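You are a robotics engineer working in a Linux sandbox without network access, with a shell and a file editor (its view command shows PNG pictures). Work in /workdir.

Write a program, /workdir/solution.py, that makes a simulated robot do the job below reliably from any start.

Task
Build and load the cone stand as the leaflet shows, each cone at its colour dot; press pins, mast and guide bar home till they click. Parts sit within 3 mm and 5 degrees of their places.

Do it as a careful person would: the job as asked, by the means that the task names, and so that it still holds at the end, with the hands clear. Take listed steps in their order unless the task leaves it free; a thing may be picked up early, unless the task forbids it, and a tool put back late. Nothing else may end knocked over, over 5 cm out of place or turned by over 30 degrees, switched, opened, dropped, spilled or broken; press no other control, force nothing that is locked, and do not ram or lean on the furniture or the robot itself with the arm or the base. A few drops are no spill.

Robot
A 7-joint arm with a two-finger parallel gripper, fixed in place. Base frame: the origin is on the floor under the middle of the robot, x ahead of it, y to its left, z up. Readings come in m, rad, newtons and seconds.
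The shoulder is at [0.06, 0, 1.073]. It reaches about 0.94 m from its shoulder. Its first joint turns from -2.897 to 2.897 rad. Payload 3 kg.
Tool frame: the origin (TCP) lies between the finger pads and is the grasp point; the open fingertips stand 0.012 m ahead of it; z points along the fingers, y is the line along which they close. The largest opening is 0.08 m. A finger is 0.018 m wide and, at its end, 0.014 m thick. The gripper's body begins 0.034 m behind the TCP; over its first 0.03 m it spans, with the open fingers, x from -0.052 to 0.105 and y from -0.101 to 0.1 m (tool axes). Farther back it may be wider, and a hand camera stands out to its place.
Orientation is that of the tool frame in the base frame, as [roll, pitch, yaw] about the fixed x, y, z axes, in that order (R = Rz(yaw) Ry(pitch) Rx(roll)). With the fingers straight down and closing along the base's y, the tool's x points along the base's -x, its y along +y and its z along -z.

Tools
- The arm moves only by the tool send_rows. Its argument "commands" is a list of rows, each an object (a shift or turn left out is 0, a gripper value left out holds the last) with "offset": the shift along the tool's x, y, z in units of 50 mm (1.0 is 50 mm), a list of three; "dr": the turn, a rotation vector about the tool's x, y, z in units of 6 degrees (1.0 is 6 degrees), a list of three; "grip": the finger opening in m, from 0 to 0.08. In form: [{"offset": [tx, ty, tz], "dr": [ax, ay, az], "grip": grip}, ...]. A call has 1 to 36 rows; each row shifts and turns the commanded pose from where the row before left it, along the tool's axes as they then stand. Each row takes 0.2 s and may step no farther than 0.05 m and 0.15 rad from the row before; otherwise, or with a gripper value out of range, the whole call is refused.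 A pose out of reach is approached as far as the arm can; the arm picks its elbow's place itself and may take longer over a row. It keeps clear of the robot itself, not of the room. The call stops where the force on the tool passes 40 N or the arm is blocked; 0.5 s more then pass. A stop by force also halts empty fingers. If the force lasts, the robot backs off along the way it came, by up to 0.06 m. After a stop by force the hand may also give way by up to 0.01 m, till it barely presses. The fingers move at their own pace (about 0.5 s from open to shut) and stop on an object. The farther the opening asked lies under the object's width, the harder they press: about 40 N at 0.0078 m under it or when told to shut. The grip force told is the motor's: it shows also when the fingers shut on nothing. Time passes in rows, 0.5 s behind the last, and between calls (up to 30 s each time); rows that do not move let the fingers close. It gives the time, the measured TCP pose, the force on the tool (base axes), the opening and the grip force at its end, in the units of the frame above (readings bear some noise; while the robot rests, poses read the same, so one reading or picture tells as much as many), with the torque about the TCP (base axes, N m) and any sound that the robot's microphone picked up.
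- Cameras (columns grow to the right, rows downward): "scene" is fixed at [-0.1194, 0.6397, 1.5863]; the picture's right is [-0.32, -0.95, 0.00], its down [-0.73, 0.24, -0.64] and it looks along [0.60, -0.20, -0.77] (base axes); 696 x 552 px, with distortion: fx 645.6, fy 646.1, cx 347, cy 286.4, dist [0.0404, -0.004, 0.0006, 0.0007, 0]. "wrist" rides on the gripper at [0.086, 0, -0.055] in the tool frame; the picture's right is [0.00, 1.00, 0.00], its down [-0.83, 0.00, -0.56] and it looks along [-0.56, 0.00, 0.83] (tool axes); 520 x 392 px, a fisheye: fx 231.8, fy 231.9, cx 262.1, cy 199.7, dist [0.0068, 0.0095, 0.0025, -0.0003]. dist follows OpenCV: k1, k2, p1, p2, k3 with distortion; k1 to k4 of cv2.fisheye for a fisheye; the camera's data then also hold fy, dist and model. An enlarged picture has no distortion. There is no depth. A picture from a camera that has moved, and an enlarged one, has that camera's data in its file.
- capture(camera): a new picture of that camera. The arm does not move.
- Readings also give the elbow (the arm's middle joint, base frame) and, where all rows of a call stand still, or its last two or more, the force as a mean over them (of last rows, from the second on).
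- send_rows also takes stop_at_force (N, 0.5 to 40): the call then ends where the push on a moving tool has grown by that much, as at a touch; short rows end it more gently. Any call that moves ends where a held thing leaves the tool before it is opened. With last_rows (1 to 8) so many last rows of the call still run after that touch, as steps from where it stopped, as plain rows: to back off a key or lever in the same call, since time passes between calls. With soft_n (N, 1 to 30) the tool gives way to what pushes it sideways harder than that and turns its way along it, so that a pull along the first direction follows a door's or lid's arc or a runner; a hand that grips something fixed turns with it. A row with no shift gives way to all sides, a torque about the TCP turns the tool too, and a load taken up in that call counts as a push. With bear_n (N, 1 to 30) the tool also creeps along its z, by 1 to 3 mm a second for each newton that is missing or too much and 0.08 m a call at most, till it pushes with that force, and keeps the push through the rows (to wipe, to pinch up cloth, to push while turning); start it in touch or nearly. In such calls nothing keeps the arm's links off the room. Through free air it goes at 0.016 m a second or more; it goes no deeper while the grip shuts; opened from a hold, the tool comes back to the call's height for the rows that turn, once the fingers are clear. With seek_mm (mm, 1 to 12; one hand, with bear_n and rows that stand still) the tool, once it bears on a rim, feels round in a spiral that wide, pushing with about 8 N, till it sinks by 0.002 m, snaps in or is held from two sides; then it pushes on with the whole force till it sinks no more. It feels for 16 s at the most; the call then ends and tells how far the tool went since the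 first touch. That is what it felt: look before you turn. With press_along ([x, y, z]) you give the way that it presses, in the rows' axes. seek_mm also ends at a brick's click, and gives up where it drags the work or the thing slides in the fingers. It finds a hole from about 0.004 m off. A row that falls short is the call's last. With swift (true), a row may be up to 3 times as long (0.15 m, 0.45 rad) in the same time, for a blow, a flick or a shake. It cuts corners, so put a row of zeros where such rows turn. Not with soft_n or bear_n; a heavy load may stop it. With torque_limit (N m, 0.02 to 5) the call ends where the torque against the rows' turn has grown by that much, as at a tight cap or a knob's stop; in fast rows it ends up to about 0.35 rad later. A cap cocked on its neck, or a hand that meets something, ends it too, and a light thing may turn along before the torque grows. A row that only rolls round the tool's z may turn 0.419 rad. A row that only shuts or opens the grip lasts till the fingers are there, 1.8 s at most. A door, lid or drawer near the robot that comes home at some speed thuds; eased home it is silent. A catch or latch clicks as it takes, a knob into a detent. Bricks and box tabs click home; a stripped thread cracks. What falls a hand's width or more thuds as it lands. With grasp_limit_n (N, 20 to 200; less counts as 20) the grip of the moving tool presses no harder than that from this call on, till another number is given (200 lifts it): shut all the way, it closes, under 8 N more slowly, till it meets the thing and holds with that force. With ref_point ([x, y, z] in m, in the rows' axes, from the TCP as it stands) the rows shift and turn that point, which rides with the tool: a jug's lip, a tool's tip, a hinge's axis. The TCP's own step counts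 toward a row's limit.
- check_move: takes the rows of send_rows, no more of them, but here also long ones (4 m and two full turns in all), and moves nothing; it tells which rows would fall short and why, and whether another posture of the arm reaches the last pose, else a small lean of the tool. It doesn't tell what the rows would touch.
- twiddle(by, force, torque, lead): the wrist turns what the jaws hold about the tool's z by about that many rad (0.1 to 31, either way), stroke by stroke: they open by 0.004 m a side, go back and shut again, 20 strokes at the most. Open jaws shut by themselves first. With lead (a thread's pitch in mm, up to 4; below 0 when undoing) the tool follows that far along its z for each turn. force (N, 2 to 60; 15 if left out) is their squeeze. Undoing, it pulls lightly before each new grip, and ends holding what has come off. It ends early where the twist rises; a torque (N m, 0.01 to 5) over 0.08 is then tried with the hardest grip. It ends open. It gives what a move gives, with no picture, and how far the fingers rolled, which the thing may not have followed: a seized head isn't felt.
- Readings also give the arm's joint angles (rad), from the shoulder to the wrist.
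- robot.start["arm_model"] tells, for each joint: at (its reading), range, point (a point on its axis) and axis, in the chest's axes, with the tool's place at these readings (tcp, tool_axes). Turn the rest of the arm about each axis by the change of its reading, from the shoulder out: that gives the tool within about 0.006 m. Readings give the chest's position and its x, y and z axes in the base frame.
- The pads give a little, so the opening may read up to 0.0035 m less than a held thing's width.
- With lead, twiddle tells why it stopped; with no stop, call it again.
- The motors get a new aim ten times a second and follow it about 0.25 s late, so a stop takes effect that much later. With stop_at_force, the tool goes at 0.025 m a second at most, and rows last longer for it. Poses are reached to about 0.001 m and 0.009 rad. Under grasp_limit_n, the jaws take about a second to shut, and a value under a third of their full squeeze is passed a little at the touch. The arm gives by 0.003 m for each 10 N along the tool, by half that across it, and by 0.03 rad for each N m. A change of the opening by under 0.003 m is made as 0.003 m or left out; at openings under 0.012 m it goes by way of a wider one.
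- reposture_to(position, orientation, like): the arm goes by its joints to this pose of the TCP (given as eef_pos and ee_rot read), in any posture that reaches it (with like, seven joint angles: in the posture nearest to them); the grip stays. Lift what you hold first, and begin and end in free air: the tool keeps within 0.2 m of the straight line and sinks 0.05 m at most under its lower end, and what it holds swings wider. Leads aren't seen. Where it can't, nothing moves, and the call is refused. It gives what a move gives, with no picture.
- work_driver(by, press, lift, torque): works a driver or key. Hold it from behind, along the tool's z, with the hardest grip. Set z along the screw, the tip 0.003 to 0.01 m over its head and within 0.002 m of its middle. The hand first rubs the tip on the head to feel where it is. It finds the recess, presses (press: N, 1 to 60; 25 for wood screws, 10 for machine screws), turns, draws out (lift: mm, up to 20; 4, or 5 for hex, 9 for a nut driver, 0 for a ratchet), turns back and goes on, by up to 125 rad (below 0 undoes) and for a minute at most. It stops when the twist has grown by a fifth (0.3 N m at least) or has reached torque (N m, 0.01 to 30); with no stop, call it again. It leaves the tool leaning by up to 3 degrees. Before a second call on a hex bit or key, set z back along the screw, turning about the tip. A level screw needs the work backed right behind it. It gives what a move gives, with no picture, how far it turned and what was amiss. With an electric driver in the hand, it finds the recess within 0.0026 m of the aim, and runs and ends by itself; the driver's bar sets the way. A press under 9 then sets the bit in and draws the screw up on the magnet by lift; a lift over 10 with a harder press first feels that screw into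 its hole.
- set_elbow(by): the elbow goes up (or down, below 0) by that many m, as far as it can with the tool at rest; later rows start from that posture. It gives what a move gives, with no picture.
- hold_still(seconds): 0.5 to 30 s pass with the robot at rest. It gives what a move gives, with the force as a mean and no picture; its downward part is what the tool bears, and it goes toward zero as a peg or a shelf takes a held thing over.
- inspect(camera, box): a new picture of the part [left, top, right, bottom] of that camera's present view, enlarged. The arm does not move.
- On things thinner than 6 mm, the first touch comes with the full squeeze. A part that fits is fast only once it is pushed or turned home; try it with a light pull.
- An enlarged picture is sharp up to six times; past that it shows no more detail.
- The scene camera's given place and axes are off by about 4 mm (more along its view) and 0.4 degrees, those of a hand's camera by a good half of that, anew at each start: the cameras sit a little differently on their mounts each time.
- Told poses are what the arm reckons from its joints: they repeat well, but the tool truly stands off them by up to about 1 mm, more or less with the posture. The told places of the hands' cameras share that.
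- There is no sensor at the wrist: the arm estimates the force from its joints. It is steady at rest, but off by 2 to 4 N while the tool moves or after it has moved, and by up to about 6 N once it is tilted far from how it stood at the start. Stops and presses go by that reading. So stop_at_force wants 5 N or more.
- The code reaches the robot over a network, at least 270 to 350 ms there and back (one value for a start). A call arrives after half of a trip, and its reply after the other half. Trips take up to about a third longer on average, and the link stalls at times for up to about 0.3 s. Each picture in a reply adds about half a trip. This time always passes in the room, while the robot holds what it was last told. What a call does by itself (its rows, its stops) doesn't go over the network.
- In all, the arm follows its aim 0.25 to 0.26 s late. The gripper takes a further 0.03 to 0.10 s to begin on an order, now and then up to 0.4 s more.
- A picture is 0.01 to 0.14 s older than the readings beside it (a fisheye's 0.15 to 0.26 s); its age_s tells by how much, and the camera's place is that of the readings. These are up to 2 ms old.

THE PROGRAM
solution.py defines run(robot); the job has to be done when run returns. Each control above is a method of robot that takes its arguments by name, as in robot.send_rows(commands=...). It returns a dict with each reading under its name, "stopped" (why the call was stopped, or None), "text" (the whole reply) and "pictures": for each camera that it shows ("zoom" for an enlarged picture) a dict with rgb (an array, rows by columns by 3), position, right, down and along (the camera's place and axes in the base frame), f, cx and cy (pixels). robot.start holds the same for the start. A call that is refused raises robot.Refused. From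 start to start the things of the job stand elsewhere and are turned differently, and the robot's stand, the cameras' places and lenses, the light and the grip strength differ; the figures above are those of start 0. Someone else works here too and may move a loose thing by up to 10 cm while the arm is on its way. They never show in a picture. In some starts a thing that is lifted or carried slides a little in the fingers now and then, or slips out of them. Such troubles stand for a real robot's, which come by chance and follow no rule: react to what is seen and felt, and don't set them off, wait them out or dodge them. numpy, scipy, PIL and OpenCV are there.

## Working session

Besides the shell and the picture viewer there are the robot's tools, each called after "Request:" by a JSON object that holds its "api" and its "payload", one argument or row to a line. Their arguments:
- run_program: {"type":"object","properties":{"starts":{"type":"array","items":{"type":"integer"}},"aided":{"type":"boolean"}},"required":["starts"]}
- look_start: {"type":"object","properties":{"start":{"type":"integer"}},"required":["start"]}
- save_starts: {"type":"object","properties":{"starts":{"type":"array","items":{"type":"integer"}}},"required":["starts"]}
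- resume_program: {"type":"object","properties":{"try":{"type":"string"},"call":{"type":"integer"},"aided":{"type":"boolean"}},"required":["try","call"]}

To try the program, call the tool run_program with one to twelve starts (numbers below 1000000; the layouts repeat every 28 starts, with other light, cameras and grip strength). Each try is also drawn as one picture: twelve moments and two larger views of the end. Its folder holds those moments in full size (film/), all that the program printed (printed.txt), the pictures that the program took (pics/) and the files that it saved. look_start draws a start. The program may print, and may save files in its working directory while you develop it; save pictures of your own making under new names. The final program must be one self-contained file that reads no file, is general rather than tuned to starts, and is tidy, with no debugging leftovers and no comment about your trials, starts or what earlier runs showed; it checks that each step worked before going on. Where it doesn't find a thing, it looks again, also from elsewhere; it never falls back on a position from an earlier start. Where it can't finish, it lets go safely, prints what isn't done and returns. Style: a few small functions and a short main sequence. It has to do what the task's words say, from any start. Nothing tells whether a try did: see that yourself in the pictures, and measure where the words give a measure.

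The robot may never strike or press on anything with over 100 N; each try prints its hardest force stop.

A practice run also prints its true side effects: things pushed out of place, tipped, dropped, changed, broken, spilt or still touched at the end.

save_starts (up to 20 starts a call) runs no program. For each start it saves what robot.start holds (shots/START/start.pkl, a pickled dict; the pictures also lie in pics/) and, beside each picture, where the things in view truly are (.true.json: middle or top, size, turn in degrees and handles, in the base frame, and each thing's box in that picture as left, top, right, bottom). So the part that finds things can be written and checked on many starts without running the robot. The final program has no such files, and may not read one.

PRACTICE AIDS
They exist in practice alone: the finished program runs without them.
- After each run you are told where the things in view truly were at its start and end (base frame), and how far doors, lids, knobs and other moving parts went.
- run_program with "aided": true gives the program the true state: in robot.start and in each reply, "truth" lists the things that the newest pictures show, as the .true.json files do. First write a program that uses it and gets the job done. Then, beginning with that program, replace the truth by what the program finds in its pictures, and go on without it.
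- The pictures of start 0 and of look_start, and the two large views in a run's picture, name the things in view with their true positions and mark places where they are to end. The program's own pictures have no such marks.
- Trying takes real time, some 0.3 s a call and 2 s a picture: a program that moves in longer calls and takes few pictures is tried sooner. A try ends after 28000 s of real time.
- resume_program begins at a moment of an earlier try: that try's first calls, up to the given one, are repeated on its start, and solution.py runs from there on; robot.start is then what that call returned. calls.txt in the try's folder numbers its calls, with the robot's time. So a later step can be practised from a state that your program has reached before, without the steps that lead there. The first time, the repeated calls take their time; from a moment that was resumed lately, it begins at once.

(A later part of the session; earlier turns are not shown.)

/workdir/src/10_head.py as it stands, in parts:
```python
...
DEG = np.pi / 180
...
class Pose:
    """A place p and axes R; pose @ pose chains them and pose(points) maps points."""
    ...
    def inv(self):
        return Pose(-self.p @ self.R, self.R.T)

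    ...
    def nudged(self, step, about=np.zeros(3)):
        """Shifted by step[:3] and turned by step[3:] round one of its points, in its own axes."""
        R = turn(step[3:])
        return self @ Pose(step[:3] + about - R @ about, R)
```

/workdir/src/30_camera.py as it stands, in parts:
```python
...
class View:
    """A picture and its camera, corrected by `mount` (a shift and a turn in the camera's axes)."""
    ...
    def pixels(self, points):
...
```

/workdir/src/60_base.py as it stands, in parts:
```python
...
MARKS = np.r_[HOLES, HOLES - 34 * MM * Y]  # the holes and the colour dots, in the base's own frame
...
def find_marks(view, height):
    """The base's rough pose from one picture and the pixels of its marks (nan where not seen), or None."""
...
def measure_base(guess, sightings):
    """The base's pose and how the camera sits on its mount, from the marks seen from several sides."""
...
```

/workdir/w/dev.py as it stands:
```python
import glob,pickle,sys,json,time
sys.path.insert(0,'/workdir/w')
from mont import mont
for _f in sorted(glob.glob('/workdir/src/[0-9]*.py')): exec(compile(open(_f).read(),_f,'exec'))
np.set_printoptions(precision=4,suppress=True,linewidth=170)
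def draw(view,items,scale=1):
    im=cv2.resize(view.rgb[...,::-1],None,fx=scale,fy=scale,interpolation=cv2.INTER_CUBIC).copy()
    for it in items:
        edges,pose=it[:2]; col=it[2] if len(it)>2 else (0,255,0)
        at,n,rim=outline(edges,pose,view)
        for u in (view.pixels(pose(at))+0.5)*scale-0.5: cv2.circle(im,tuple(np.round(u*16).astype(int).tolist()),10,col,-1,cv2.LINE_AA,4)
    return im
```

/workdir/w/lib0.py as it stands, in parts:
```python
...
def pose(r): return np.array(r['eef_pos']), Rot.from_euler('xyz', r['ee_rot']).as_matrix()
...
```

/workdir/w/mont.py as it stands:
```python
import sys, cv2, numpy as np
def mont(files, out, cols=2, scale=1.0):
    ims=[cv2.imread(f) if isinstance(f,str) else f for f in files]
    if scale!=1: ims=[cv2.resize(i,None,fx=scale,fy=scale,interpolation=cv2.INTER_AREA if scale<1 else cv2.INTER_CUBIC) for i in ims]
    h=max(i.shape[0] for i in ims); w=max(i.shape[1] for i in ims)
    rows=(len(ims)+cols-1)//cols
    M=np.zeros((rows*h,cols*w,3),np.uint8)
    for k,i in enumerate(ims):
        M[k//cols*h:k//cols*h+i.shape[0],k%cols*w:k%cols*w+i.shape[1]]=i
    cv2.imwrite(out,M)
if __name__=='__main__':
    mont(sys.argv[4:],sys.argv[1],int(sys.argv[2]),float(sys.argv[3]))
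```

Request:
{"api": "run_program", "payload": {
  "starts": [28,29,30,31,33,36,37,40,41],
  "aided": true
}}

```text
start 28: the program ran to its end; ended at 35 s after 34 calls; force stops 0; side effects: none; picture: runs/009_start28/film.png
truly, at the start (base frame, m): felt pad middle [0.739, 0.414, 0.76], turned -45.0 degrees; cone holder middle [0.623, 0.316, 0.769], turned -141.0 degrees; overlock cone middle [0.234, 0.712, 0.804], turned -45.0 degrees; felt pad middle [0.804, 0.349, 0.76], turned -45.0 degrees; cone holder middle [0.537, 0.318, 0.769], turned 0.0 degrees; overlock cone middle [0.365, 0.667, 0.804], turned -132.0 degrees; felt pad middle [0.675, 0.35, 0.76], turned -45.0 degrees; cone holder middle [0.634, 0.25, 0.769], turned -162.0 degrees; overlock cone middle [0.236, 0.584, 0.804], turned 112.0 degrees; felt pad middle [0.74, 0.285, 0.76], turned -45.0 degrees; cone holder middle [0.46, 0.341, 0.769], turned -146.0 degrees; overlock cone middle [0.3, 0.774, 0.804], turned -45.0 degrees; spool pin middle [0.315, 0.513, 0.791], turned -45.0 degrees; spool pin middle [0.35, 0.477, 0.791], turned -45.0 degrees; spool pin middle [0.385, 0.442, 0.791], turned -45.0 degrees; spool pin middle [0.421, 0.407, 0.791], turned -45.0 degrees
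truly, at the end (base frame, m): felt pad middle [0.739, 0.414, 0.76], turned -45.0 degrees; cone holder middle [0.623, 0.316, 0.769], turned -141.0 degrees; overlock cone middle [0.234, 0.712, 0.804], turned -45.0 degrees; felt pad middle [0.804, 0.349, 0.76], turned -45.0 degrees; cone holder middle [0.537, 0.318, 0.769], turned 0.0 degrees; overlock cone middle [0.365, 0.667, 0.804], turned -132.0 degrees; felt pad middle [0.675, 0.35, 0.76], turned -45.0 degrees; cone holder middle [0.634, 0.25, 0.769], turned -162.0 degrees; overlock cone middle [0.236, 0.584, 0.804], turned 112.0 degrees; felt pad middle [0.74, 0.285, 0.76], turned -45.0 degrees; cone holder middle [0.46, 0.341, 0.769], turned -146.0 degrees; overlock cone middle [0.3, 0.774, 0.804], turned -45.0 degrees; spool pin middle [0.315, 0.513, 0.791], turned -45.0 degrees; spool pin middle [0.35, 0.477, 0.791], turned -45.0 degrees; spool pin middle [0.385, 0.442, 0.791], turned -45.0 degrees; spool pin middle [0.421, 0.407, 0.791], turned -45.0 degrees
[0.4838 0.4809 0.77  ] [ 0.7054 -0.7088 -0.    ]
0 True [ True] [ 1.3128  0.3218 -0.0001  1.797   0.      1.0227  0.9664] [0.97, 0.346, 0.38, 1.792, -0.147, 1.035, 1.059] 4.1
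1 True [ True] [ 1.0389  0.0209 -0.0084  2.2606 -0.0665  0.6919  0.2954] [0.717, 0.024, 0.312, 2.264, -0.075, 0.682, 0.305] 8.2
2 True [ True] [ 0.6683 -0.0878  0.0048  2.4649  0.0931  0.4189 -0.188 ] [0.562, -0.082, 0.113, 2.457, 0.124, 0.426, -0.213] 12.8
3 True [ True] [ 0.359   0.2227 -0.0001  1.9404  0.      0.9784 -0.8602] [0.398, 0.223, -0.042, 1.943, 0.016, 0.974, -0.867] 17.6
4 True [ True] [ 0.6205  0.418  -0.0001  1.6517  0.0001  1.0719 -2.0822] [0.483, 0.426, 0.162, 1.648, -0.084, 1.075, -2.03] 23.1
5 True [False] [ 1.3043  0.4955 -0.2922  1.5552  0.1533  1.1135  1.8769] [1.225, 0.476, -0.194, 1.567, 0.105, 1.101, 1.962] 32.2

start 29: the program ran to its end; ended at 37 s after 34 calls; force stops 0; side effects: none; picture: runs/009_start29/film.png
truly, at the start (base frame, m): felt pad middle [0.739, 0.414, 0.76], turned -45.0 degrees; cone holder middle [0.453, 0.374, 0.769], turned -165.0 degrees; overlock cone middle [0.215, 0.735, 0.804], turned -110.0 degrees; felt pad middle [0.804, 0.349, 0.76], turned -45.0 degrees; cone holder middle [0.511, 0.332, 0.769], turned -148.0 degrees; overlock cone middle [0.366, 0.73, 0.804], turned 131.0 degrees; felt pad middle [0.675, 0.35, 0.76], turned -45.0 degrees; cone holder middle [0.632, 0.277, 0.769], turned 80.0 degrees; overlock cone middle [0.318, 0.663, 0.804], turned -136.0 degrees; felt pad middle [0.74, 0.285, 0.76], turned -45.0 degrees; cone holder middle [0.654, 0.155, 0.769], turned 75.0 degrees; overlock cone middle [0.344, 0.854, 0.804], turned -123.0 degrees; spool pin middle [0.315, 0.513, 0.791], turned -45.0 degrees; spool pin middle [0.35, 0.477, 0.791], turned -45.0 degrees; spool pin middle [0.385, 0.442, 0.791], turned -45.0 degrees; spool pin middle [0.421, 0.407, 0.791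], turned -45.0 degrees
truly, at the end (base frame, m): felt pad middle [0.739, 0.414, 0.76], turned -45.0 degrees; cone holder middle [0.453, 0.374, 0.769], turned -165.0 degrees; overlock cone middle [0.215, 0.735, 0.804], turned -110.0 degrees; felt pad middle [0.804, 0.349, 0.76], turned -45.0 degrees; cone holder middle [0.511, 0.332, 0.769], turned -148.0 degrees; overlock cone middle [0.366, 0.73, 0.804], turned 131.0 degrees; felt pad middle [0.675, 0.35, 0.76], turned -45.0 degrees; cone holder middle [0.632, 0.277, 0.769], turned 80.0 degrees; overlock cone middle [0.318, 0.663, 0.804], turned -136.0 degrees; felt pad middle [0.74, 0.285, 0.76], turned -45.0 degrees; cone holder middle [0.654, 0.155, 0.769], turned 75.0 degrees; overlock cone middle [0.344, 0.854, 0.804], turned -123.0 degrees; spool pin middle [0.315, 0.513, 0.791], turned -45.0 degrees; spool pin middle [0.35, 0.477, 0.791], turned -45.0 degrees; spool pin middle [0.385, 0.442, 0.791], turned -45.0 degrees; spool pin middle [0.421, 0.407, 0.791], turned -45.0 degrees
[0.4859 0.481  0.77  ] [ 0.7082 -0.706   0.    ]
0 True [ True] [ 1.31    0.3209 -0.0001  1.7988 -0.      1.0218  0.9595] [1.215, 0.319, 0.105, 1.803, -0.04, 1.019, 0.984] 3.6
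1 True [ True] [ 1.0347  0.0236 -0.0083  2.2576 -0.0644  0.6917  0.2859] [1.002, 0.019, 0.028, 2.26, -0.063, 0.698, 0.286] 8.2
2 True [ True] [ 0.6644 -0.0809  0.0056  2.4569  0.0987  0.4205 -0.1997] [0.827, -0.087, -0.159, 2.463, 0.056, 0.421, -0.169] 13.2
3 True [ True] [ 0.3584  0.2326 -0.0001  1.9268 -0.      0.9821 -0.8648] [0.73, 0.244, -0.396, 1.937, 0.115, 0.981, -0.942] 18.4
4 True [ True] [ 0.6193  0.4259 -0.      1.64   -0.0001  1.0757 -2.0873] [0.73, 0.429, -0.129, 1.639, 0.056, 1.082, -2.121] 24.3
5 True [False] [ 1.292   0.4962 -0.28    1.5525  0.1472  1.1136  1.8769] [1.473, 0.531, -0.503, 1.557, 0.271, 1.124, 1.869] 34.0

start 30: the program ran to its end; ended at 35 s after 34 calls; force stops 0; side effects: none; picture: runs/009_start30/film.png
truly, at the start (base frame, m): felt pad middle [0.633, 0.378, 0.76], turned -45.0 degrees; cone holder middle [0.509, 0.173, 0.769], turned 164.0 degrees; overlock cone middle [0.107, 0.688, 0.804], turned 47.0 degrees; felt pad middle [0.698, 0.313, 0.76], turned -45.0 degrees; cone holder middle [0.489, 0.25, 0.769], turned -46.0 degrees; overlock cone middle [0.25, 0.694, 0.804], turned -168.0 degrees; felt pad middle [0.569, 0.315, 0.76], turned -45.0 degrees; cone holder middle [0.557, 0.228, 0.769], turned -167.0 degrees; overlock cone middle [0.071, 0.581, 0.804], turned -53.0 degrees; felt pad middle [0.634, 0.25, 0.76], turned -45.0 degrees; cone holder middle [0.316, 0.278, 0.764], turned 122.0 degrees; overlock cone middle [0.177, 0.762, 0.804], turned 49.0 degrees; spool pin middle [0.209, 0.477, 0.791], turned -45.0 degrees; spool pin middle [0.244, 0.442, 0.791], turned -45.0 degrees; spool pin middle [0.279, 0.407, 0.791], turned -45.0 degrees; spool pin middle [0.315, 0.371, 0.791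], turned -45.0 degrees
truly, at the end (base frame, m): felt pad middle [0.633, 0.378, 0.76], turned -45.0 degrees; cone holder middle [0.509, 0.173, 0.769], turned 164.0 degrees; overlock cone middle [0.107, 0.688, 0.804], turned 47.0 degrees; felt pad middle [0.698, 0.313, 0.76], turned -45.0 degrees; cone holder middle [0.489, 0.25, 0.769], turned -46.0 degrees; overlock cone middle [0.25, 0.694, 0.804], turned -168.0 degrees; felt pad middle [0.569, 0.315, 0.76], turned -45.0 degrees; cone holder middle [0.557, 0.228, 0.769], turned -167.0 degrees; overlock cone middle [0.071, 0.581, 0.804], turned -53.0 degrees; felt pad middle [0.634, 0.25, 0.76], turned -45.0 degrees; cone holder middle [0.316, 0.278, 0.764], turned 122.0 degrees; overlock cone middle [0.177, 0.762, 0.804], turned 49.0 degrees; spool pin middle [0.209, 0.477, 0.791], turned -45.0 degrees; spool pin middle [0.244, 0.442, 0.791], turned -45.0 degrees; spool pin middle [0.279, 0.407, 0.791], turned -45.0 degrees; spool pin middle [0.315, 0.371, 0.791], turned -45.0 degrees
[0.3717 0.4621 0.77  ] [ 0.706  -0.7082  0.    ]
0 True [ True] [1.487  0.2114 0.     1.9561 0.0001 0.974  1.1393] [0.778, 0.284, 0.756, 1.951, -0.232, 0.991, 1.295] 3.3
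1 True [ True] [ 1.219  -0.1643 -0.005   2.4738 -0.1172  0.6764  0.5158] [0.579, -0.202, 0.635, 2.477, 0.075, 0.672, 0.379] 7.4
2 True [ True] [ 0.7993 -0.3786  0.0015  2.7635 -0.0132  0.4076  0.028 ] [0.553, -0.384, 0.276, 2.754, 0.218, 0.421, -0.148] 12.1
3 True [ True] [ 0.4035 -0.0895  0.0001  2.3422  0.0001  0.8887 -0.8168] [0.422, -0.087, -0.021, 2.346, 0.003, 0.88, -0.819] 17.1
4 True [ True] [ 0.7086  0.1252  0.      2.0742  0.0001  0.942  -1.9952] [0.56, 0.134, 0.154, 2.065, -0.026, 0.953, -1.981] 22.7
5 True [False] [ 1.6749  0.3159 -0.5086  1.8561  0.1796  1.0144  1.8769] [1.621, 0.311, -0.454, 1.854, 0.159, 1.012, 2.065] 32.0

start 31: the program ran to its end; ended at 38 s after 34 calls; force stops 0; side effects: none; picture: runs/009_start31/film.png
truly, at the start (base frame, m): felt pad middle [0.703, 0.378, 0.76], turned -45.0 degrees; cone holder middle [0.486, 0.276, 0.769], turned 11.0 degrees; overlock cone middle [0.129, 0.667, 0.804], turned 50.0 degrees; felt pad middle [0.769, 0.313, 0.76], turned -45.0 degrees; cone holder middle [0.584, 0.222, 0.769], turned -120.0 degrees; overlock cone middle [0.302, 0.646, 0.804], turned -48.0 degrees; felt pad middle [0.64, 0.315, 0.76], turned -45.0 degrees; cone holder middle [0.559, 0.295, 0.769], turned 137.0 degrees; overlock cone middle [0.2, 0.535, 0.804], turned 152.0 degrees; felt pad middle [0.705, 0.25, 0.76], turned -45.0 degrees; cone holder middle [0.535, 0.14, 0.765], turned -56.0 degrees; overlock cone middle [0.258, 0.786, 0.804], turned 133.0 degrees; spool pin middle [0.279, 0.477, 0.791], turned -45.0 degrees; spool pin middle [0.315, 0.442, 0.791], turned -45.0 degrees; spool pin middle [0.35, 0.407, 0.791], turned -45.0 degrees; spool pin middle [0.385, 0.371, 0.791],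 turned -45.0 degrees
truly, at the end (base frame, m): felt pad middle [0.703, 0.378, 0.76], turned -45.0 degrees; cone holder middle [0.486, 0.276, 0.769], turned 11.0 degrees; overlock cone middle [0.129, 0.667, 0.804], turned 50.0 degrees; felt pad middle [0.769, 0.313, 0.76], turned -45.0 degrees; cone holder middle [0.584, 0.222, 0.769], turned -120.0 degrees; overlock cone middle [0.302, 0.646, 0.804], turned -48.0 degrees; felt pad middle [0.64, 0.315, 0.76], turned -45.0 degrees; cone holder middle [0.559, 0.295, 0.769], turned 137.0 degrees; overlock cone middle [0.2, 0.535, 0.804], turned 152.0 degrees; felt pad middle [0.705, 0.25, 0.76], turned -45.0 degrees; cone holder middle [0.535, 0.14, 0.765], turned -56.0 degrees; overlock cone middle [0.258, 0.786, 0.804], turned 133.0 degrees; spool pin middle [0.279, 0.477, 0.791], turned -45.0 degrees; spool pin middle [0.315, 0.442, 0.791], turned -45.0 degrees; spool pin middle [0.35, 0.407, 0.791], turned -45.0 degrees; spool pin middle [0.385, 0.371, 0.791], turned -45.0 degrees
[0.4395 0.4442 0.77  ] [ 0.7145 -0.6996  0.    ]
0 True [ True] [ 1.3711  0.179  -0.0001  2.0019 -0.      0.9606  1.0116] [1.237, 0.182, 0.141, 2.002, -0.037, 0.962, 1.038] 3.0
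1 True [ True] [ 1.071  -0.1342 -0.0043  2.4449 -0.0765  0.664   0.3272] [1.058, -0.131, 0.009, 2.442, -0.066, 0.663, 0.321] 7.9
2 True [ True] [ 0.6747 -0.2497 -0.0067  2.641   0.1064  0.4059 -0.2182] [0.956, -0.258, -0.305, 2.641, -0.073, 0.398, -0.093] 13.3
3 True [ True] [ 0.3258  0.0821 -0.0002  2.132  -0.      0.9275 -0.9064] [0.887, 0.099, -0.571, 2.131, 0.075, 0.929, -0.955] 18.9
4 True [ True] [ 0.6146  0.2518 -0.0001  1.8996  0.      0.9902 -2.1011] [0.941, 0.269, -0.349, 1.895, 0.103, 0.997, -2.173] 24.9
5 True [False] [ 1.375   0.3207 -0.3027  1.8175  0.1107  1.0197  1.8769] [1.653, 0.372, -0.616, 1.812, 0.246, 1.03, 1.897] 34.6

start 33: the program ran to its end; ended at 38 s after 34 calls; force stops 0; side effects: none; picture: runs/009_start33/film.png
truly, at the start (base frame, m): felt pad middle [0.703, 0.449, 0.76], turned -45.0 degrees; cone holder middle [0.486, 0.353, 0.769], turned 55.0 degrees; overlock cone middle [0.15, 0.636, 0.804], turned 92.0 degrees; felt pad middle [0.769, 0.384, 0.76], turned -45.0 degrees; cone holder middle [0.682, 0.526, 0.769], turned -67.0 degrees; overlock cone middle [0.332, 0.743, 0.804], turned -45.0 degrees; felt pad middle [0.64, 0.385, 0.76], turned -45.0 degrees; cone holder middle [0.565, 0.312, 0.769], turned -171.0 degrees; overlock cone middle [0.257, 0.684, 0.804], turned -46.0 degrees; felt pad middle [0.705, 0.32, 0.76], turned -45.0 degrees; cone holder middle [0.415, 0.404, 0.769], turned 82.0 degrees; overlock cone middle [0.225, 0.766, 0.804], turned -52.0 degrees; spool pin middle [0.279, 0.548, 0.791], turned -45.0 degrees; spool pin middle [0.315, 0.513, 0.791], turned -45.0 degrees; spool pin middle [0.35, 0.477, 0.791], turned -45.0 degrees; spool pin middle [0.385, 0.442, 0.791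], turned -45.0 degrees
truly, at the end (base frame, m): felt pad middle [0.703, 0.449, 0.76], turned -45.0 degrees; cone holder middle [0.486, 0.353, 0.769], turned 55.0 degrees; overlock cone middle [0.15, 0.636, 0.804], turned 92.0 degrees; felt pad middle [0.769, 0.384, 0.76], turned -45.0 degrees; cone holder middle [0.682, 0.526, 0.769], turned -67.0 degrees; overlock cone middle [0.332, 0.743, 0.804], turned -45.0 degrees; felt pad middle [0.64, 0.385, 0.76], turned -45.0 degrees; cone holder middle [0.565, 0.312, 0.769], turned -171.0 degrees; overlock cone middle [0.257, 0.684, 0.804], turned -46.0 degrees; felt pad middle [0.705, 0.32, 0.76], turned -45.0 degrees; cone holder middle [0.415, 0.404, 0.769], turned 82.0 degrees; overlock cone middle [0.225, 0.766, 0.804], turned -52.0 degrees; spool pin middle [0.279, 0.548, 0.791], turned -45.0 degrees; spool pin middle [0.315, 0.513, 0.791], turned -45.0 degrees; spool pin middle [0.35, 0.477, 0.791], turned -45.0 degrees; spool pin middle [0.385, 0.442, 0.791], turned -45.0 degrees
[0.4419 0.5243 0.77  ] [ 0.7075 -0.7068  0.    ]
0 True [ True] [ 1.3901  0.4218 -0.0001  1.6459  0.      1.0738  1.0406] [1.131, 0.436, 0.304, 1.649, -0.14, 1.075, 1.126] 4.1
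1 True [ True] [ 1.1488  0.0723 -0.0139  2.193  -0.0894  0.7141  0.4123] [0.874, 0.075, 0.265, 2.192, -0.12, 0.723, 0.436] 8.8
2 True [ True] [ 0.7866 -0.0935 -0.0002  2.4732 -0.0008  0.4128  0.0015] [0.705, -0.096, 0.084, 2.477, 0.016, 0.41, -0.012] 14.1
3 True [ True] [ 0.4543  0.1652 -0.0001  2.0205 -0.      0.9559 -0.7678] [0.546, 0.161, -0.096, 2.032, 0.019, 0.949, -0.777] 19.6
4 True [ True] [ 0.7108  0.4005 -0.0001  1.6786  0.0001  1.0624 -1.9948] [0.634, 0.4, 0.093, 1.684, -0.045, 1.065, -1.969] 25.5
5 True [False] [ 1.4908  0.5913 -0.4492  1.4417  0.2663  1.1689  1.8769] [1.382, 0.565, -0.3, 1.445, 0.173, 1.157, 2.016] 35.2

start 36: the program ran to its end; ended at 36 s after 34 calls; force stops 0; side effects: none; picture: runs/009_start36/film.png
truly, at the start (base frame, m): felt pad middle [0.598, 0.414, 0.76], turned -45.0 degrees; cone holder middle [0.335, 0.359, 0.769], turned -144.0 degrees; overlock cone middle [0.094, 0.691, 0.804], turned 151.0 degrees; felt pad middle [0.663, 0.349, 0.76], turned -45.0 degrees; cone holder middle [0.452, 0.315, 0.769], turned 164.0 degrees; overlock cone middle [0.236, 0.682, 0.804], turned -146.0 degrees; felt pad middle [0.534, 0.35, 0.76], turned -45.0 degrees; cone holder middle [0.484, 0.242, 0.769], turned -180.0 degrees; overlock cone middle [0.117, 0.595, 0.804], turned -158.0 degrees; felt pad middle [0.599, 0.285, 0.76], turned -45.0 degrees; cone holder middle [0.563, 0.103, 0.755], turned -55.0 degrees; overlock cone middle [0.124, 0.817, 0.804], turned 155.0 degrees; spool pin middle [0.173, 0.513, 0.791], turned -45.0 degrees; spool pin middle [0.209, 0.477, 0.791], turned -45.0 degrees; spool pin middle [0.244, 0.442, 0.791], turned -45.0 degrees; spool pin middle [0.279, 0.407, 0.791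], turned -45.0 degrees
truly, at the end (base frame, m): felt pad middle [0.598, 0.414, 0.76], turned -45.0 degrees; cone holder middle [0.335, 0.359, 0.769], turned -144.0 degrees; overlock cone middle [0.094, 0.691, 0.804], turned 151.0 degrees; felt pad middle [0.663, 0.349, 0.76], turned -45.0 degrees; cone holder middle [0.452, 0.315, 0.769], turned 164.0 degrees; overlock cone middle [0.236, 0.682, 0.804], turned -146.0 degrees; felt pad middle [0.534, 0.35, 0.76], turned -45.0 degrees; cone holder middle [0.484, 0.242, 0.769], turned -180.0 degrees; overlock cone middle [0.117, 0.595, 0.804], turned -158.0 degrees; felt pad middle [0.599, 0.285, 0.76], turned -45.0 degrees; cone holder middle [0.563, 0.103, 0.755], turned -55.0 degrees; overlock cone middle [0.124, 0.817, 0.804], turned 155.0 degrees; spool pin middle [0.173, 0.513, 0.791], turned -45.0 degrees; spool pin middle [0.209, 0.477, 0.791], turned -45.0 degrees; spool pin middle [0.244, 0.442, 0.791], turned -45.0 degrees; spool pin middle [0.279, 0.407, 0.791], turned -45.0 degrees
[0.3462 0.4848 0.77  ] [ 0.7066 -0.7076  0.    ]
0 True [ True] [1.5311 0.2718 0.     1.87   0.0001 0.9997 1.1827] [1.278, 0.283, 0.274, 1.871, -0.087, 1.002, 1.243] 4.4
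1 True [ True] [ 1.2875 -0.1247 -0.0077  2.4282 -0.1317  0.6883  0.5906] [1.1, -0.129, 0.182, 2.431, -0.089, 0.686, 0.56] 8.7
2 True [ True] [ 0.8719 -0.3776  0.008   2.7615 -0.074   0.411   0.1579] [0.997, -0.384, -0.134, 2.765, -0.195, 0.412, 0.243] 13.4
3 True [ True] [ 0.4683 -0.1272  0.      2.3851  0.0001  0.8836 -0.7527] [1.007, -0.15, -0.534, 2.388, -0.094, 0.888, -0.682] 18.4
4 True [ True] [ 0.7688  0.1164  0.0001  2.0861  0.0001  0.9391 -1.9357] [1.126, 0.12, -0.363, 2.094, 0.044, 0.935, -1.962] 24.1
5 True [False] [ 1.822   0.3837 -0.6305  1.7966  0.2584  1.0444  1.8769] [1.765, 0.361, -0.56, 1.806, 0.218, 1.038, 2.075] 33.6

start 37: the program ran to its end; ended at 36 s after 34 calls; force stops 0; side effects: none; picture: runs/009_start37/film.png
truly, at the start (base frame, m): felt pad middle [0.703, 0.378, 0.76], turned -45.0 degrees; cone holder middle [0.445, 0.311, 0.769], turned -45.0 degrees; overlock cone middle [0.099, 0.635, 0.804], turned -59.0 degrees; felt pad middle [0.769, 0.313, 0.76], turned -45.0 degrees; cone holder middle [0.585, 0.253, 0.769], turned 150.0 degrees; overlock cone middle [0.231, 0.687, 0.804], turned 64.0 degrees; felt pad middle [0.64, 0.315, 0.76], turned -45.0 degrees; cone holder middle [0.49, 0.261, 0.769], turned 159.0 degrees; overlock cone middle [0.247, 0.587, 0.804], turned -45.0 degrees; felt pad middle [0.705, 0.25, 0.76], turned -45.0 degrees; cone holder middle [0.681, 0.076, 0.755], turned -132.0 degrees; overlock cone middle [0.267, 0.771, 0.804], turned 62.0 degrees; spool pin middle [0.279, 0.477, 0.791], turned -45.0 degrees; spool pin middle [0.315, 0.442, 0.791], turned -45.0 degrees; spool pin middle [0.35, 0.407, 0.791], turned -45.0 degrees; spool pin middle [0.385, 0.371, 0.791],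 turned -45.0 degrees
truly, at the end (base frame, m): felt pad middle [0.703, 0.378, 0.76], turned -45.0 degrees; cone holder middle [0.445, 0.311, 0.769], turned -45.0 degrees; overlock cone middle [0.099, 0.635, 0.804], turned -59.0 degrees; felt pad middle [0.769, 0.313, 0.76], turned -45.0 degrees; cone holder middle [0.585, 0.253, 0.769], turned 150.0 degrees; overlock cone middle [0.231, 0.687, 0.804], turned 64.0 degrees; felt pad middle [0.64, 0.315, 0.76], turned -45.0 degrees; cone holder middle [0.49, 0.261, 0.769], turned 159.0 degrees; overlock cone middle [0.247, 0.587, 0.804], turned -45.0 degrees; felt pad middle [0.705, 0.25, 0.76], turned -45.0 degrees; cone holder middle [0.681, 0.076, 0.755], turned -132.0 degrees; overlock cone middle [0.267, 0.771, 0.804], turned 62.0 degrees; spool pin middle [0.279, 0.477, 0.791], turned -45.0 degrees; spool pin middle [0.315, 0.442, 0.791], turned -45.0 degrees; spool pin middle [0.35, 0.407, 0.791], turned -45.0 degrees; spool pin middle [0.385, 0.371, 0.791], turned -45.0 degrees
[0.4479 0.4523 0.77  ] [ 0.7062 -0.708  -0.    ]
0 True [ True] [ 1.3584  0.216  -0.0002  1.95   -0.      0.9756  1.0108] [1.002, 0.229, 0.377, 1.953, -0.101, 0.976, 1.08] 4.0
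1 True [ True] [ 1.0675 -0.0981 -0.0056  2.4034 -0.0777  0.6698  0.335 ] [0.808, -0.108, 0.257, 2.409, -0.042, 0.67, 0.305] 8.2
2 True [ True] [ 0.6773 -0.2188 -0.0043  2.6093  0.0937  0.4056 -0.1904] [0.747, -0.222, -0.079, 2.613, 0.066, 0.407, -0.173] 13.1
3 True [ True] [ 0.3338  0.1019 -0.0001  2.1056 -0.      0.9342 -0.8864] [0.627, 0.105, -0.298, 2.107, 0.031, 0.935, -0.909] 18.1
4 True [ True] [ 0.6169  0.2803 -0.0001  1.858  -0.0001  1.0034 -2.0868] [0.649, 0.276, -0.035, 1.864, 0.012, 1.0, -2.098] 23.8
5 True [False] [ 1.3807  0.3616 -0.3234  1.761   0.1308  1.0399  1.8769] [1.347, 0.358, -0.284, 1.763, 0.112, 1.04, 1.981] 33.3

start 40: the program ran to its end; ended at 35 s after 34 calls; force stops 0; side effects: none; picture: runs/009_start40/film.png
truly, at the start (base frame, m): felt pad middle [0.739, 0.414, 0.76], turned -45.0 degrees; cone holder middle [0.468, 0.369, 0.769], turned -122.0 degrees; overlock cone middle [0.189, 0.716, 0.804], turned 134.0 degrees; felt pad middle [0.804, 0.349, 0.76], turned -45.0 degrees; cone holder middle [0.609, 0.225, 0.769], turned 75.0 degrees; overlock cone middle [0.351, 0.663, 0.804], turned 14.0 degrees; felt pad middle [0.675, 0.35, 0.76], turned -45.0 degrees; cone holder middle [0.643, 0.289, 0.769], turned -2.0 degrees; overlock cone middle [0.263, 0.569, 0.804], turned -168.0 degrees; felt pad middle [0.74, 0.285, 0.76], turned -45.0 degrees; cone holder middle [0.676, 0.185, 0.769], turned 80.0 degrees; overlock cone middle [0.367, 0.772, 0.804], turned 113.0 degrees; spool pin middle [0.315, 0.513, 0.791], turned -45.0 degrees; spool pin middle [0.35, 0.477, 0.791], turned -45.0 degrees; spool pin middle [0.385, 0.442, 0.791], turned -45.0 degrees; spool pin middle [0.421, 0.407, 0.791],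 turned -45.0 degrees
truly, at the end (base frame, m): felt pad middle [0.739, 0.414, 0.76], turned -45.0 degrees; cone holder middle [0.468, 0.369, 0.769], turned -122.0 degrees; overlock cone middle [0.189, 0.716, 0.804], turned 134.0 degrees; felt pad middle [0.804, 0.349, 0.76], turned -45.0 degrees; cone holder middle [0.609, 0.225, 0.769], turned 75.0 degrees; overlock cone middle [0.351, 0.663, 0.804], turned 14.0 degrees; felt pad middle [0.675, 0.35, 0.76], turned -45.0 degrees; cone holder middle [0.643, 0.289, 0.769], turned -2.0 degrees; overlock cone middle [0.263, 0.569, 0.804], turned -168.0 degrees; felt pad middle [0.74, 0.285, 0.76], turned -45.0 degrees; cone holder middle [0.676, 0.185, 0.769], turned 80.0 degrees; overlock cone middle [0.367, 0.772, 0.804], turned 113.0 degrees; spool pin middle [0.315, 0.513, 0.791], turned -45.0 degrees; spool pin middle [0.35, 0.477, 0.791], turned -45.0 degrees; spool pin middle [0.385, 0.442, 0.791], turned -45.0 degrees; spool pin middle [0.421, 0.407, 0.791], turned -45.0 degrees
[0.4847 0.4866 0.77  ] [ 0.7084 -0.7058 -0.    ]
0 True [ True] [ 1.314   0.3355 -0.      1.7761  0.0002  1.0298  0.9632] [1.04, 0.351, 0.309, 1.773, -0.126, 1.037, 1.042] 3.4
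1 True [ True] [ 1.0423  0.0344 -0.0086  2.2429 -0.0656  0.6958  0.2934] [0.791, 0.033, 0.243, 2.25, -0.073, 0.689, 0.298] 7.8
2 True [ True] [ 0.6737 -0.0745  0.0058  2.4488  0.0911  0.4215 -0.1841] [0.621, -0.073, 0.056, 2.447, 0.106, 0.429, -0.201] 12.6
3 True [ True] [ 0.3675  0.235  -0.      1.9224  0.0001  0.984  -0.856 ] [0.527, 0.241, -0.171, 1.922, 0.052, 0.986, -0.894] 17.6
4 True [ True] [ 0.6269  0.4335 -0.0001  1.6272  0.0002  1.0807 -2.0802] [0.529, 0.436, 0.117, 1.628, -0.059, 1.082, -2.049] 23.3
5 True [False] [ 1.3032  0.5124 -0.2906  1.5281  0.1567  1.1239  1.8769] [1.299, 0.506, -0.283, 1.538, 0.15, 1.117, 1.939] 32.8

start 41: the program ran to its end; ended at 35 s after 34 calls; force stops 0; side effects: none; picture: runs/009_start41/film.png
truly, at the start (base frame, m): felt pad middle [0.704, 0.308, 0.76], turned -45.0 degrees; cone holder middle [0.445, 0.252, 0.769], turned 56.0 degrees; overlock cone middle [0.208, 0.642, 0.804], turned -104.0 degrees; felt pad middle [0.769, 0.243, 0.76], turned -45.0 degrees; cone holder middle [0.544, 0.188, 0.769], turned -158.0 degrees; overlock cone middle [0.335, 0.614, 0.804], turned 151.0 degrees; felt pad middle [0.64, 0.244, 0.76], turned -45.0 degrees; cone holder middle [0.593, 0.149, 0.769], turned 52.0 degrees; overlock cone middle [0.274, 0.559, 0.804], turned -144.0 degrees; felt pad middle [0.705, 0.179, 0.76], turned -45.0 degrees; cone holder middle [0.781, 0.145, 0.765], turned 111.0 degrees; overlock cone middle [0.297, 0.714, 0.804], turned 12.0 degrees; spool pin middle [0.279, 0.407, 0.791], turned -45.0 degrees; spool pin middle [0.315, 0.371, 0.791], turned -45.0 degrees; spool pin middle [0.35, 0.336, 0.791], turned -45.0 degrees; spool pin middle [0.385, 0.301, 0.791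], turned -45.0 degrees
truly, at the end (base frame, m): felt pad middle [0.704, 0.308, 0.76], turned -45.0 degrees; cone holder middle [0.445, 0.252, 0.769], turned 56.0 degrees; overlock cone middle [0.208, 0.642, 0.804], turned -104.0 degrees; felt pad middle [0.769, 0.243, 0.76], turned -45.0 degrees; cone holder middle [0.544, 0.188, 0.769], turned -158.0 degrees; overlock cone middle [0.335, 0.614, 0.804], turned 151.0 degrees; felt pad middle [0.64, 0.244, 0.76], turned -45.0 degrees; cone holder middle [0.593, 0.149, 0.769], turned 52.0 degrees; overlock cone middle [0.274, 0.559, 0.804], turned -144.0 degrees; felt pad middle [0.705, 0.179, 0.76], turned -45.0 degrees; cone holder middle [0.781, 0.145, 0.765], turned 111.0 degrees; overlock cone middle [0.297, 0.714, 0.804], turned 12.0 degrees; spool pin middle [0.279, 0.407, 0.791], turned -45.0 degrees; spool pin middle [0.315, 0.371, 0.791], turned -45.0 degrees; spool pin middle [0.35, 0.336, 0.791], turned -45.0 degrees; spool pin middle [0.385, 0.301, 0.791], turned -45.0 degrees
[0.4599 0.3665 0.77  ] [ 0.7072 -0.707   0.    ]
0 True [ True] [ 1.3012 -0.0118  0.      2.2505  0.0001  0.9028  0.9519] [0.618, -0.016, 0.684, 2.25, 0.01, 0.904, 0.948] 4.4
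1 True [ True] [ 0.9386 -0.2954  0.0009  2.6139 -0.0434  0.651   0.1862] [0.571, -0.316, 0.382, 2.613, 0.148, 0.654, 0.045] 8.6
2 True [ True] [ 0.5197 -0.3329 -0.0189  2.7132  0.2156  0.4342 -0.4656] [0.494, -0.335, 0.01, 2.717, 0.243, 0.435, -0.489] 13.1
3 True [ True] [ 0.1784  0.0747  0.      2.1415  0.0001  0.9254 -1.0435] [0.368, 0.073, -0.19, 2.143, 0.017, 0.93, -1.049] 18.2
4 True [ True] [ 0.4855  0.181   0.0001  1.999   0.      0.9615 -2.2199] [0.45, 0.18, 0.04, 2.002, -0.01, 0.962, -2.213] 23.6
5 True [False] [ 1.1021  0.1468 -0.0988  2.0468  0.018   0.9488  1.8769] [0.979, 0.141, 0.031, 2.056, -0.009, 0.939, 1.972] 32.8
```

```bash
cd /workdir && cat >> w/dev.py <<'E'
def thaw(d):
    v=View.__new__(View); v.__dict__.update(d); v.told=Pose(*d['told']); v.pose=v.told; v.blurs={}; return v
def survey(n,run='009'):
    D=pickle.load(open(f'runs/{run}_start{n}/log.pkl','rb'))
    V={t:thaw(d) for t,d,w in D['log']}; guess=Pose(*D['base'])
    S=[(v,m[1]) for t,v in V.items() if t.startswith('base') for m in [find_marks(v,0.77)] if m]
    base,mount,err=measure_base(guess,S)
    for v in V.values(): v.pose=v.told.nudged(mount)
    return V,base,mount,err,S
def truth(n):
    T=json.load(open(f'shots/{n%28}/pics/000_scene.true.json'))['things']+json.load(open(f'shots/{n%28}/pics/000_wrist.true.json'))['things']
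    return list({tuple(t['centre']):t for t in T}.values())
E
cat > w/t7.py <<'E'
exec(open('w/dev.py').read())
for n in (28,29,30,31,33,36,37,40,41):
    t=time.time();V,base,mount,err,S=survey(n)
    pins=np.array([t['centre'] for t in truth(n) if 'pin' in t['name']])
    print(n,len(S),base.p,round(np.arctan2(base.R[1,0],base.R[0,0])/DEG,2),mount*1e3,round(err*1e3,2),base.inv(pins).mean(0)*1e3,round(time.time()-t,1))
    if n==28:
        for v,px in S: print(((v.pixels(base(MARKS))-px)/v.f*v.pose.inv(base(MARKS))[:,2:]*1e3).T.round(2))
V,*_=survey(37)
ims=[]
for t,v in V.items():
    if t[:3]=='reg' or t in('fish1','base1'):
        im=v.rgb[...,::-1].copy(); im[v.hidden>0]=im[v.hidden>0]*0.6+[0,0,100]; ims.append(im)
mont(ims,'w/a.png',5,0.75)
E
python w/t7.py
```

```text
28 6 [0.4806 0.487  0.7725] -44.98 [1.0353 2.9364 3.2401 2.3024 4.6303 0.3755] 1.17 [-60.5936 -99.0109  18.4823] 0.3
[[-1.5  -0.98 -0.54 -0.13 -1.19 -0.61  0.    0.43]
 [ 0.5   0.32  0.21  0.1   0.47  0.22  0.14 -0.03]]
[[-1.44 -0.79 -0.18  0.48 -1.53 -0.69  0.1   0.85]
 [-0.17 -0.18 -0.21 -0.22 -0.18 -0.31 -0.31 -0.29]]
[[-0.9  -0.04  0.75  1.54 -1.35 -0.32  0.71  1.56]
 [ 0.09  0.07  0.08  0.07  0.09 -0.02 -0.07 -0.  ]]
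[[ 0.23  0.76  1.31  1.88 -0.5   0.2   0.84  1.55]
 [-0.11  0.09  0.32  0.52 -0.2  -0.02  0.22  0.46]]
[[ 0.37  0.21  0.02 -0.29  0.03 -0.1  -0.43 -0.75]
 [-0.35 -0.1   0.33  0.93 -0.85 -0.49 -0.13  0.52]]
[[ 0.17 -0.03 -0.19 -0.39  0.7   0.3   0.27  0.07]
 [ 0.86  0.09 -0.51 -0.96  0.6  -0.15 -0.8  -1.32]]
29 6 [0.4821 0.4891 0.7722] -45.03 [ 0.2867  0.2398  1.2349  0.8279  1.5137 -3.6118] 1.15 [ -60.0057 -101.6371   18.7649] 0.3
30 6 [0.3752 0.4542 0.7762] -45.02 [ 0.1858  2.9731 -1.1629  1.5659  1.3285  2.6818] 1.39 [ -58.9755 -101.3871   14.8426] 0.3
31 6 [0.4448 0.4517 0.773 ] -45.02 [ 0.2163  1.7666  0.7216 -0.7476 -3.6535 -0.3   ] 1.03 [-60.1041 -99.019   18.0234] 0.3
33 6 [0.4473 0.5243 0.7745] -44.97 [-1.5112  2.8102 -2.4697  1.8771  0.3486 -3.8282] 1.27 [ -60.6374 -102.0244   16.485 ] 0.3
36 6 [0.3414 0.4886 0.7738] -45.03 [-1.4651  4.7783 -3.8447 -1.3635 -4.5318 -1.311 ] 1.07 [ -60.9522 -101.8372   17.25  ] 0.3
37 6 [0.4467 0.4544 0.7732] -45.0 [ 0.7364  3.9132 -0.2567 -1.0464 -0.947  -1.0312] 1.17 [ -59.5962 -102.2074   17.7611] 0.3
40 6 [0.4819 0.49   0.7738] -44.97 [-0.4955  1.7638  3.4847  3.9835  5.6049 -0.5867] 1.16 [ -59.3942 -102.1042   17.2138] 0.3
41 6 [0.4467 0.382  0.7718] -44.91 [-0.0983  2.5586  1.4272 -0.2396  1.3607 -2.9509] 1.12 [ -61.0965 -100.8404   19.1806] 0.3
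```

View /workdir/w/a.png

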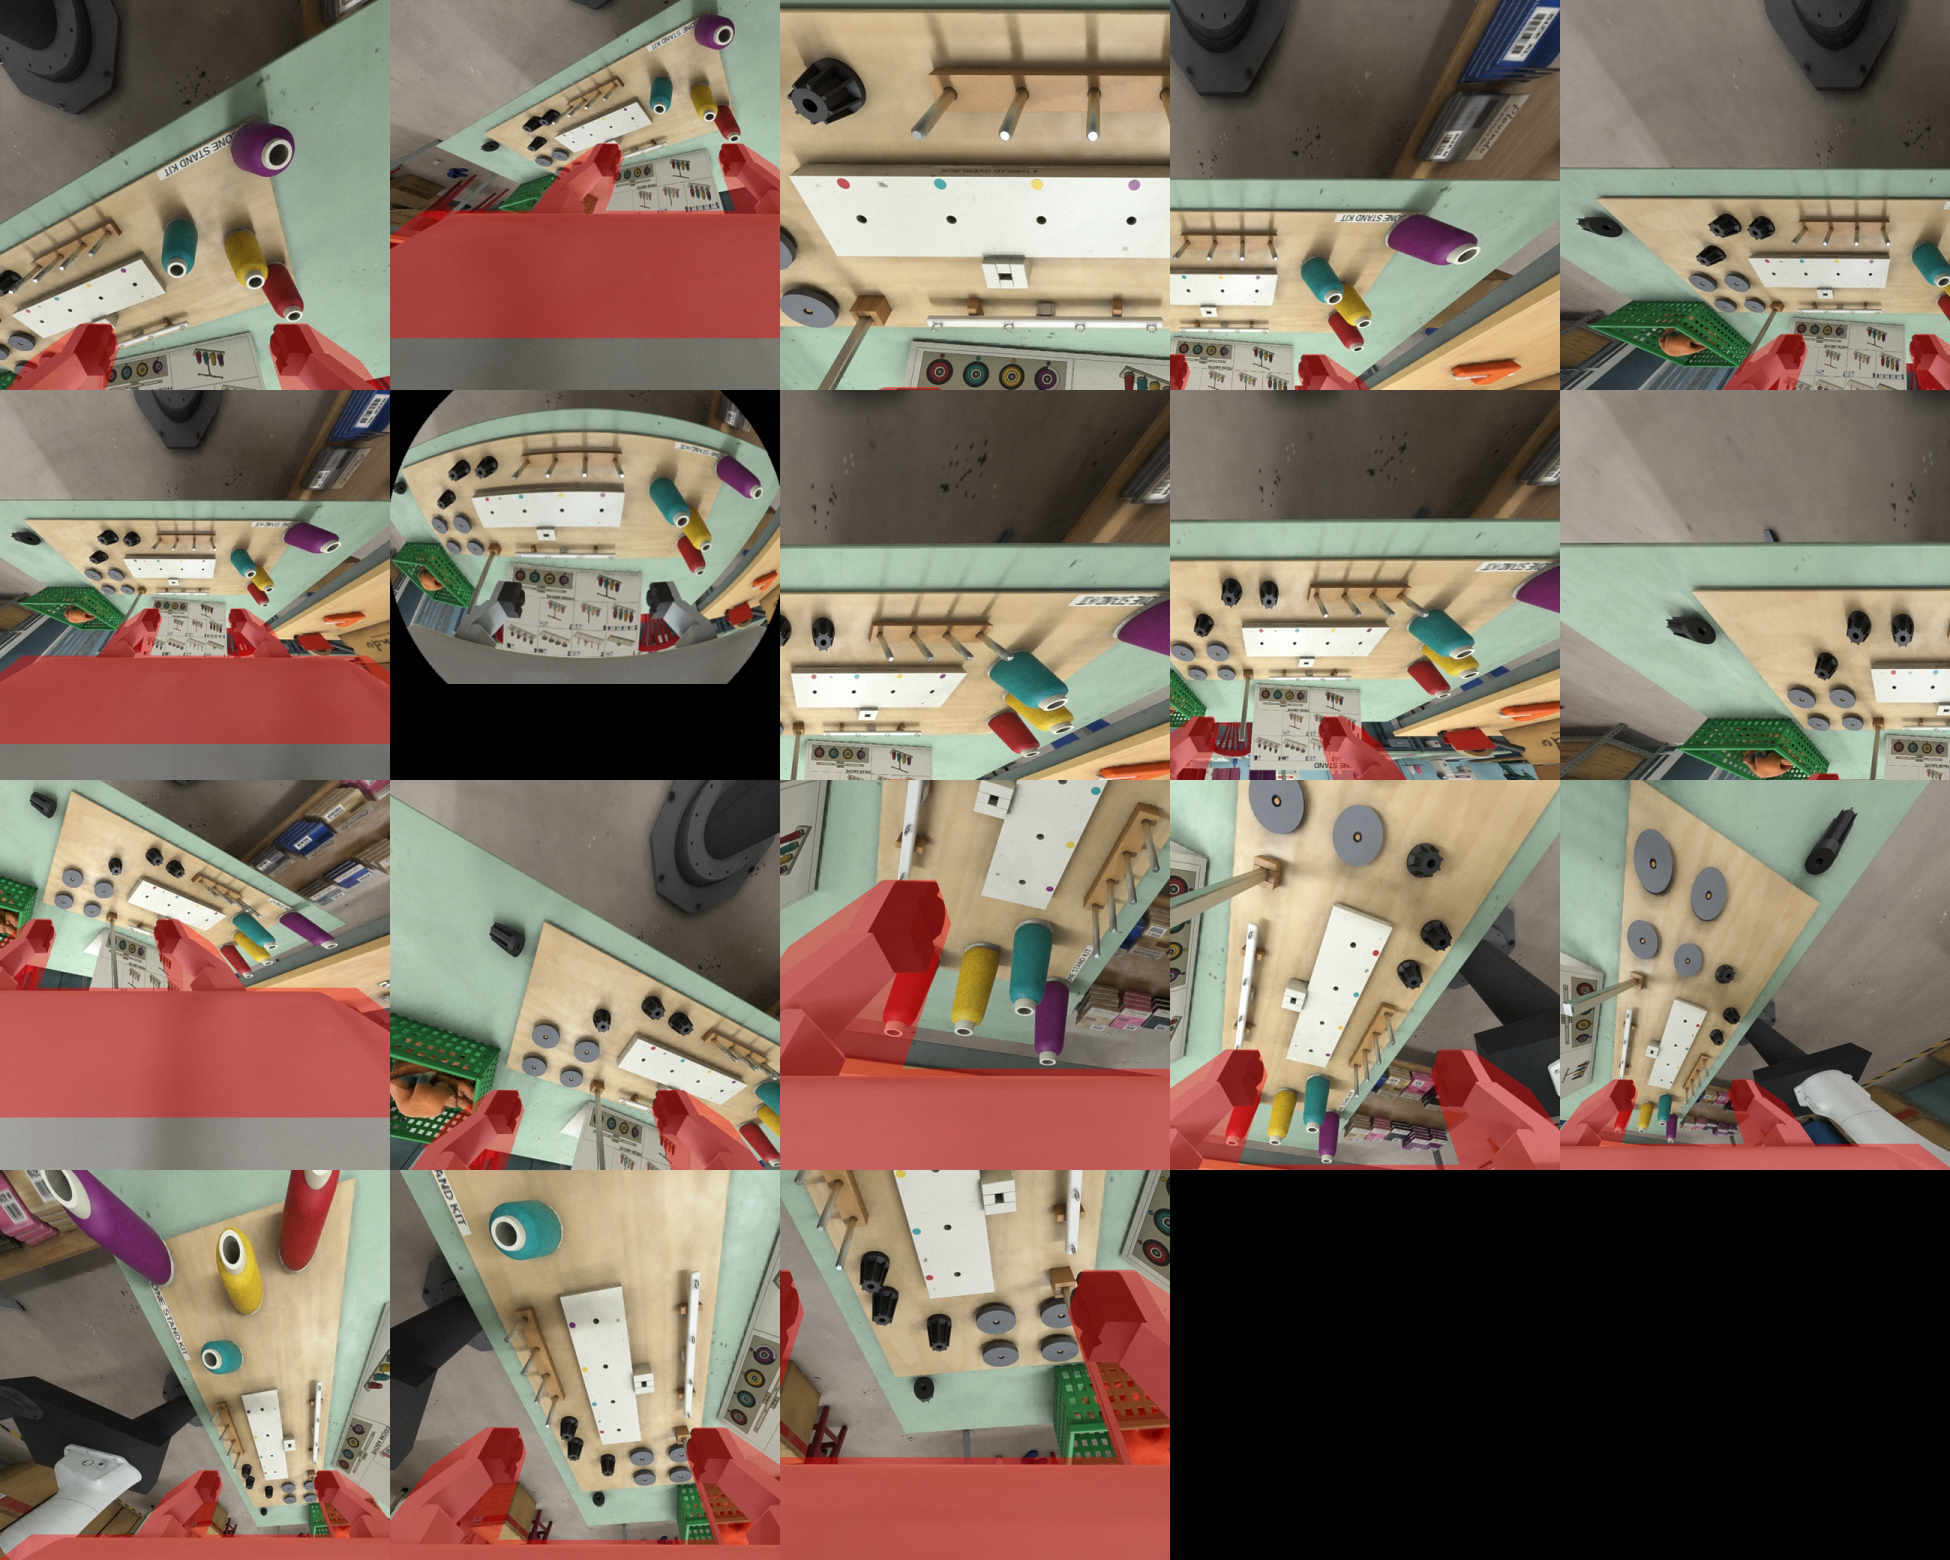

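```bash
cd /workdir && cat > w/t8.py <<'E'
exec(open('w/dev.py').read())
for n in (28,29,30,31,33,36,37,40,41):
    V,base,mount,err,S=survey(n)
    def res(x):
        B=base.nudged(np.r_[x[6:9],0,0,x[9]]); M=B(np.array([((k%4-1.5)*(0.077+x[10]),-(k//4)*(0.034+x[11]),(k<4)*x[12]) for k in range(8)])); e=[]
        for v,px in S:
            v.pose=v.told.nudged(x[:6]); e.append((v.pixels(M)-px)/v.f*v.pose.inv(M)[:,2:])
        return np.nan_to_num(np.ravel(e))*1e3
    s=least_squares(res,np.zeros(13),loss='soft_l1',f_scale=0.3,x_scale=1e-3); x=s.x
    B=base.nudged(np.r_[x[6:9],0,0,x[9]])
    print(n,x[:6]*1e3,B.p,x[10:]*1e3,s.fun.std().round(3),np.abs(s.fun.reshape(6,8,2).mean(1)).max().round(2))
print(np.sqrt(np.diag(np.linalg.inv(s.jac.T@s.jac)))*1e3*0.15)
E
python w/t8.py
```

```text
28 [1.1132 1.2918 3.3848 1.1928 4.471  0.0494] [0.4807 0.487  0.771 ] [ 1.005   0.4808 -0.5186] 0.122 0.18
29 [ 0.3888 -1.2281  1.1482 -0.2492  1.3959 -3.8318] [0.4821 0.4892 0.7709] [ 0.983   0.4804 -0.394 ] 0.268 0.69
30 [ 0.2195  0.3083 -0.9219 -1.965   1.3412  2.5306] [0.3753 0.4542 0.7743] [ 1.1967  0.5458 -0.2902] 0.131 0.21
31 [ 0.3099  0.2823  0.8462 -1.7701 -3.8016 -0.5692] [0.4449 0.4518 0.7716] [ 0.9031  0.4329 -0.5277] 0.094 0.09
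33 [-1.34    0.5471 -2.1639 -0.6592  0.0274 -3.9206] [0.4474 0.5244 0.7728] [ 1.0013  0.5224 -0.4153] 0.081 0.09
36 [-1.0209  1.9357 -3.3816 -5.3313 -5.4612 -1.2835] [0.3415 0.4887 0.772 ] [ 0.9638  0.519  -0.4155] 0.135 0.33
37 [ 0.9035  1.7044  0.0163 -3.6449 -1.2836 -1.1021] [0.4467 0.4545 0.7717] [ 1.0159  0.4822 -0.4287] 0.081 0.07
40 [-0.295  -0.202   3.5522  1.5761  5.1969 -0.4792] [0.482  0.4901 0.7724] [ 1.0129  0.4669 -0.3497] 0.133 0.24
41 [ 0.137   0.8074  1.6202 -1.6017  0.8092 -3.0788] [0.4468 0.3821 0.7703] [ 0.9644  0.4242 -0.4566] 0.099 0.14
[0.0984 0.2163 0.1574 0.4471 0.2284 0.1564 0.0346 0.0414 0.2074 0.3268 0.0265 0.0491 0.068 ]
```

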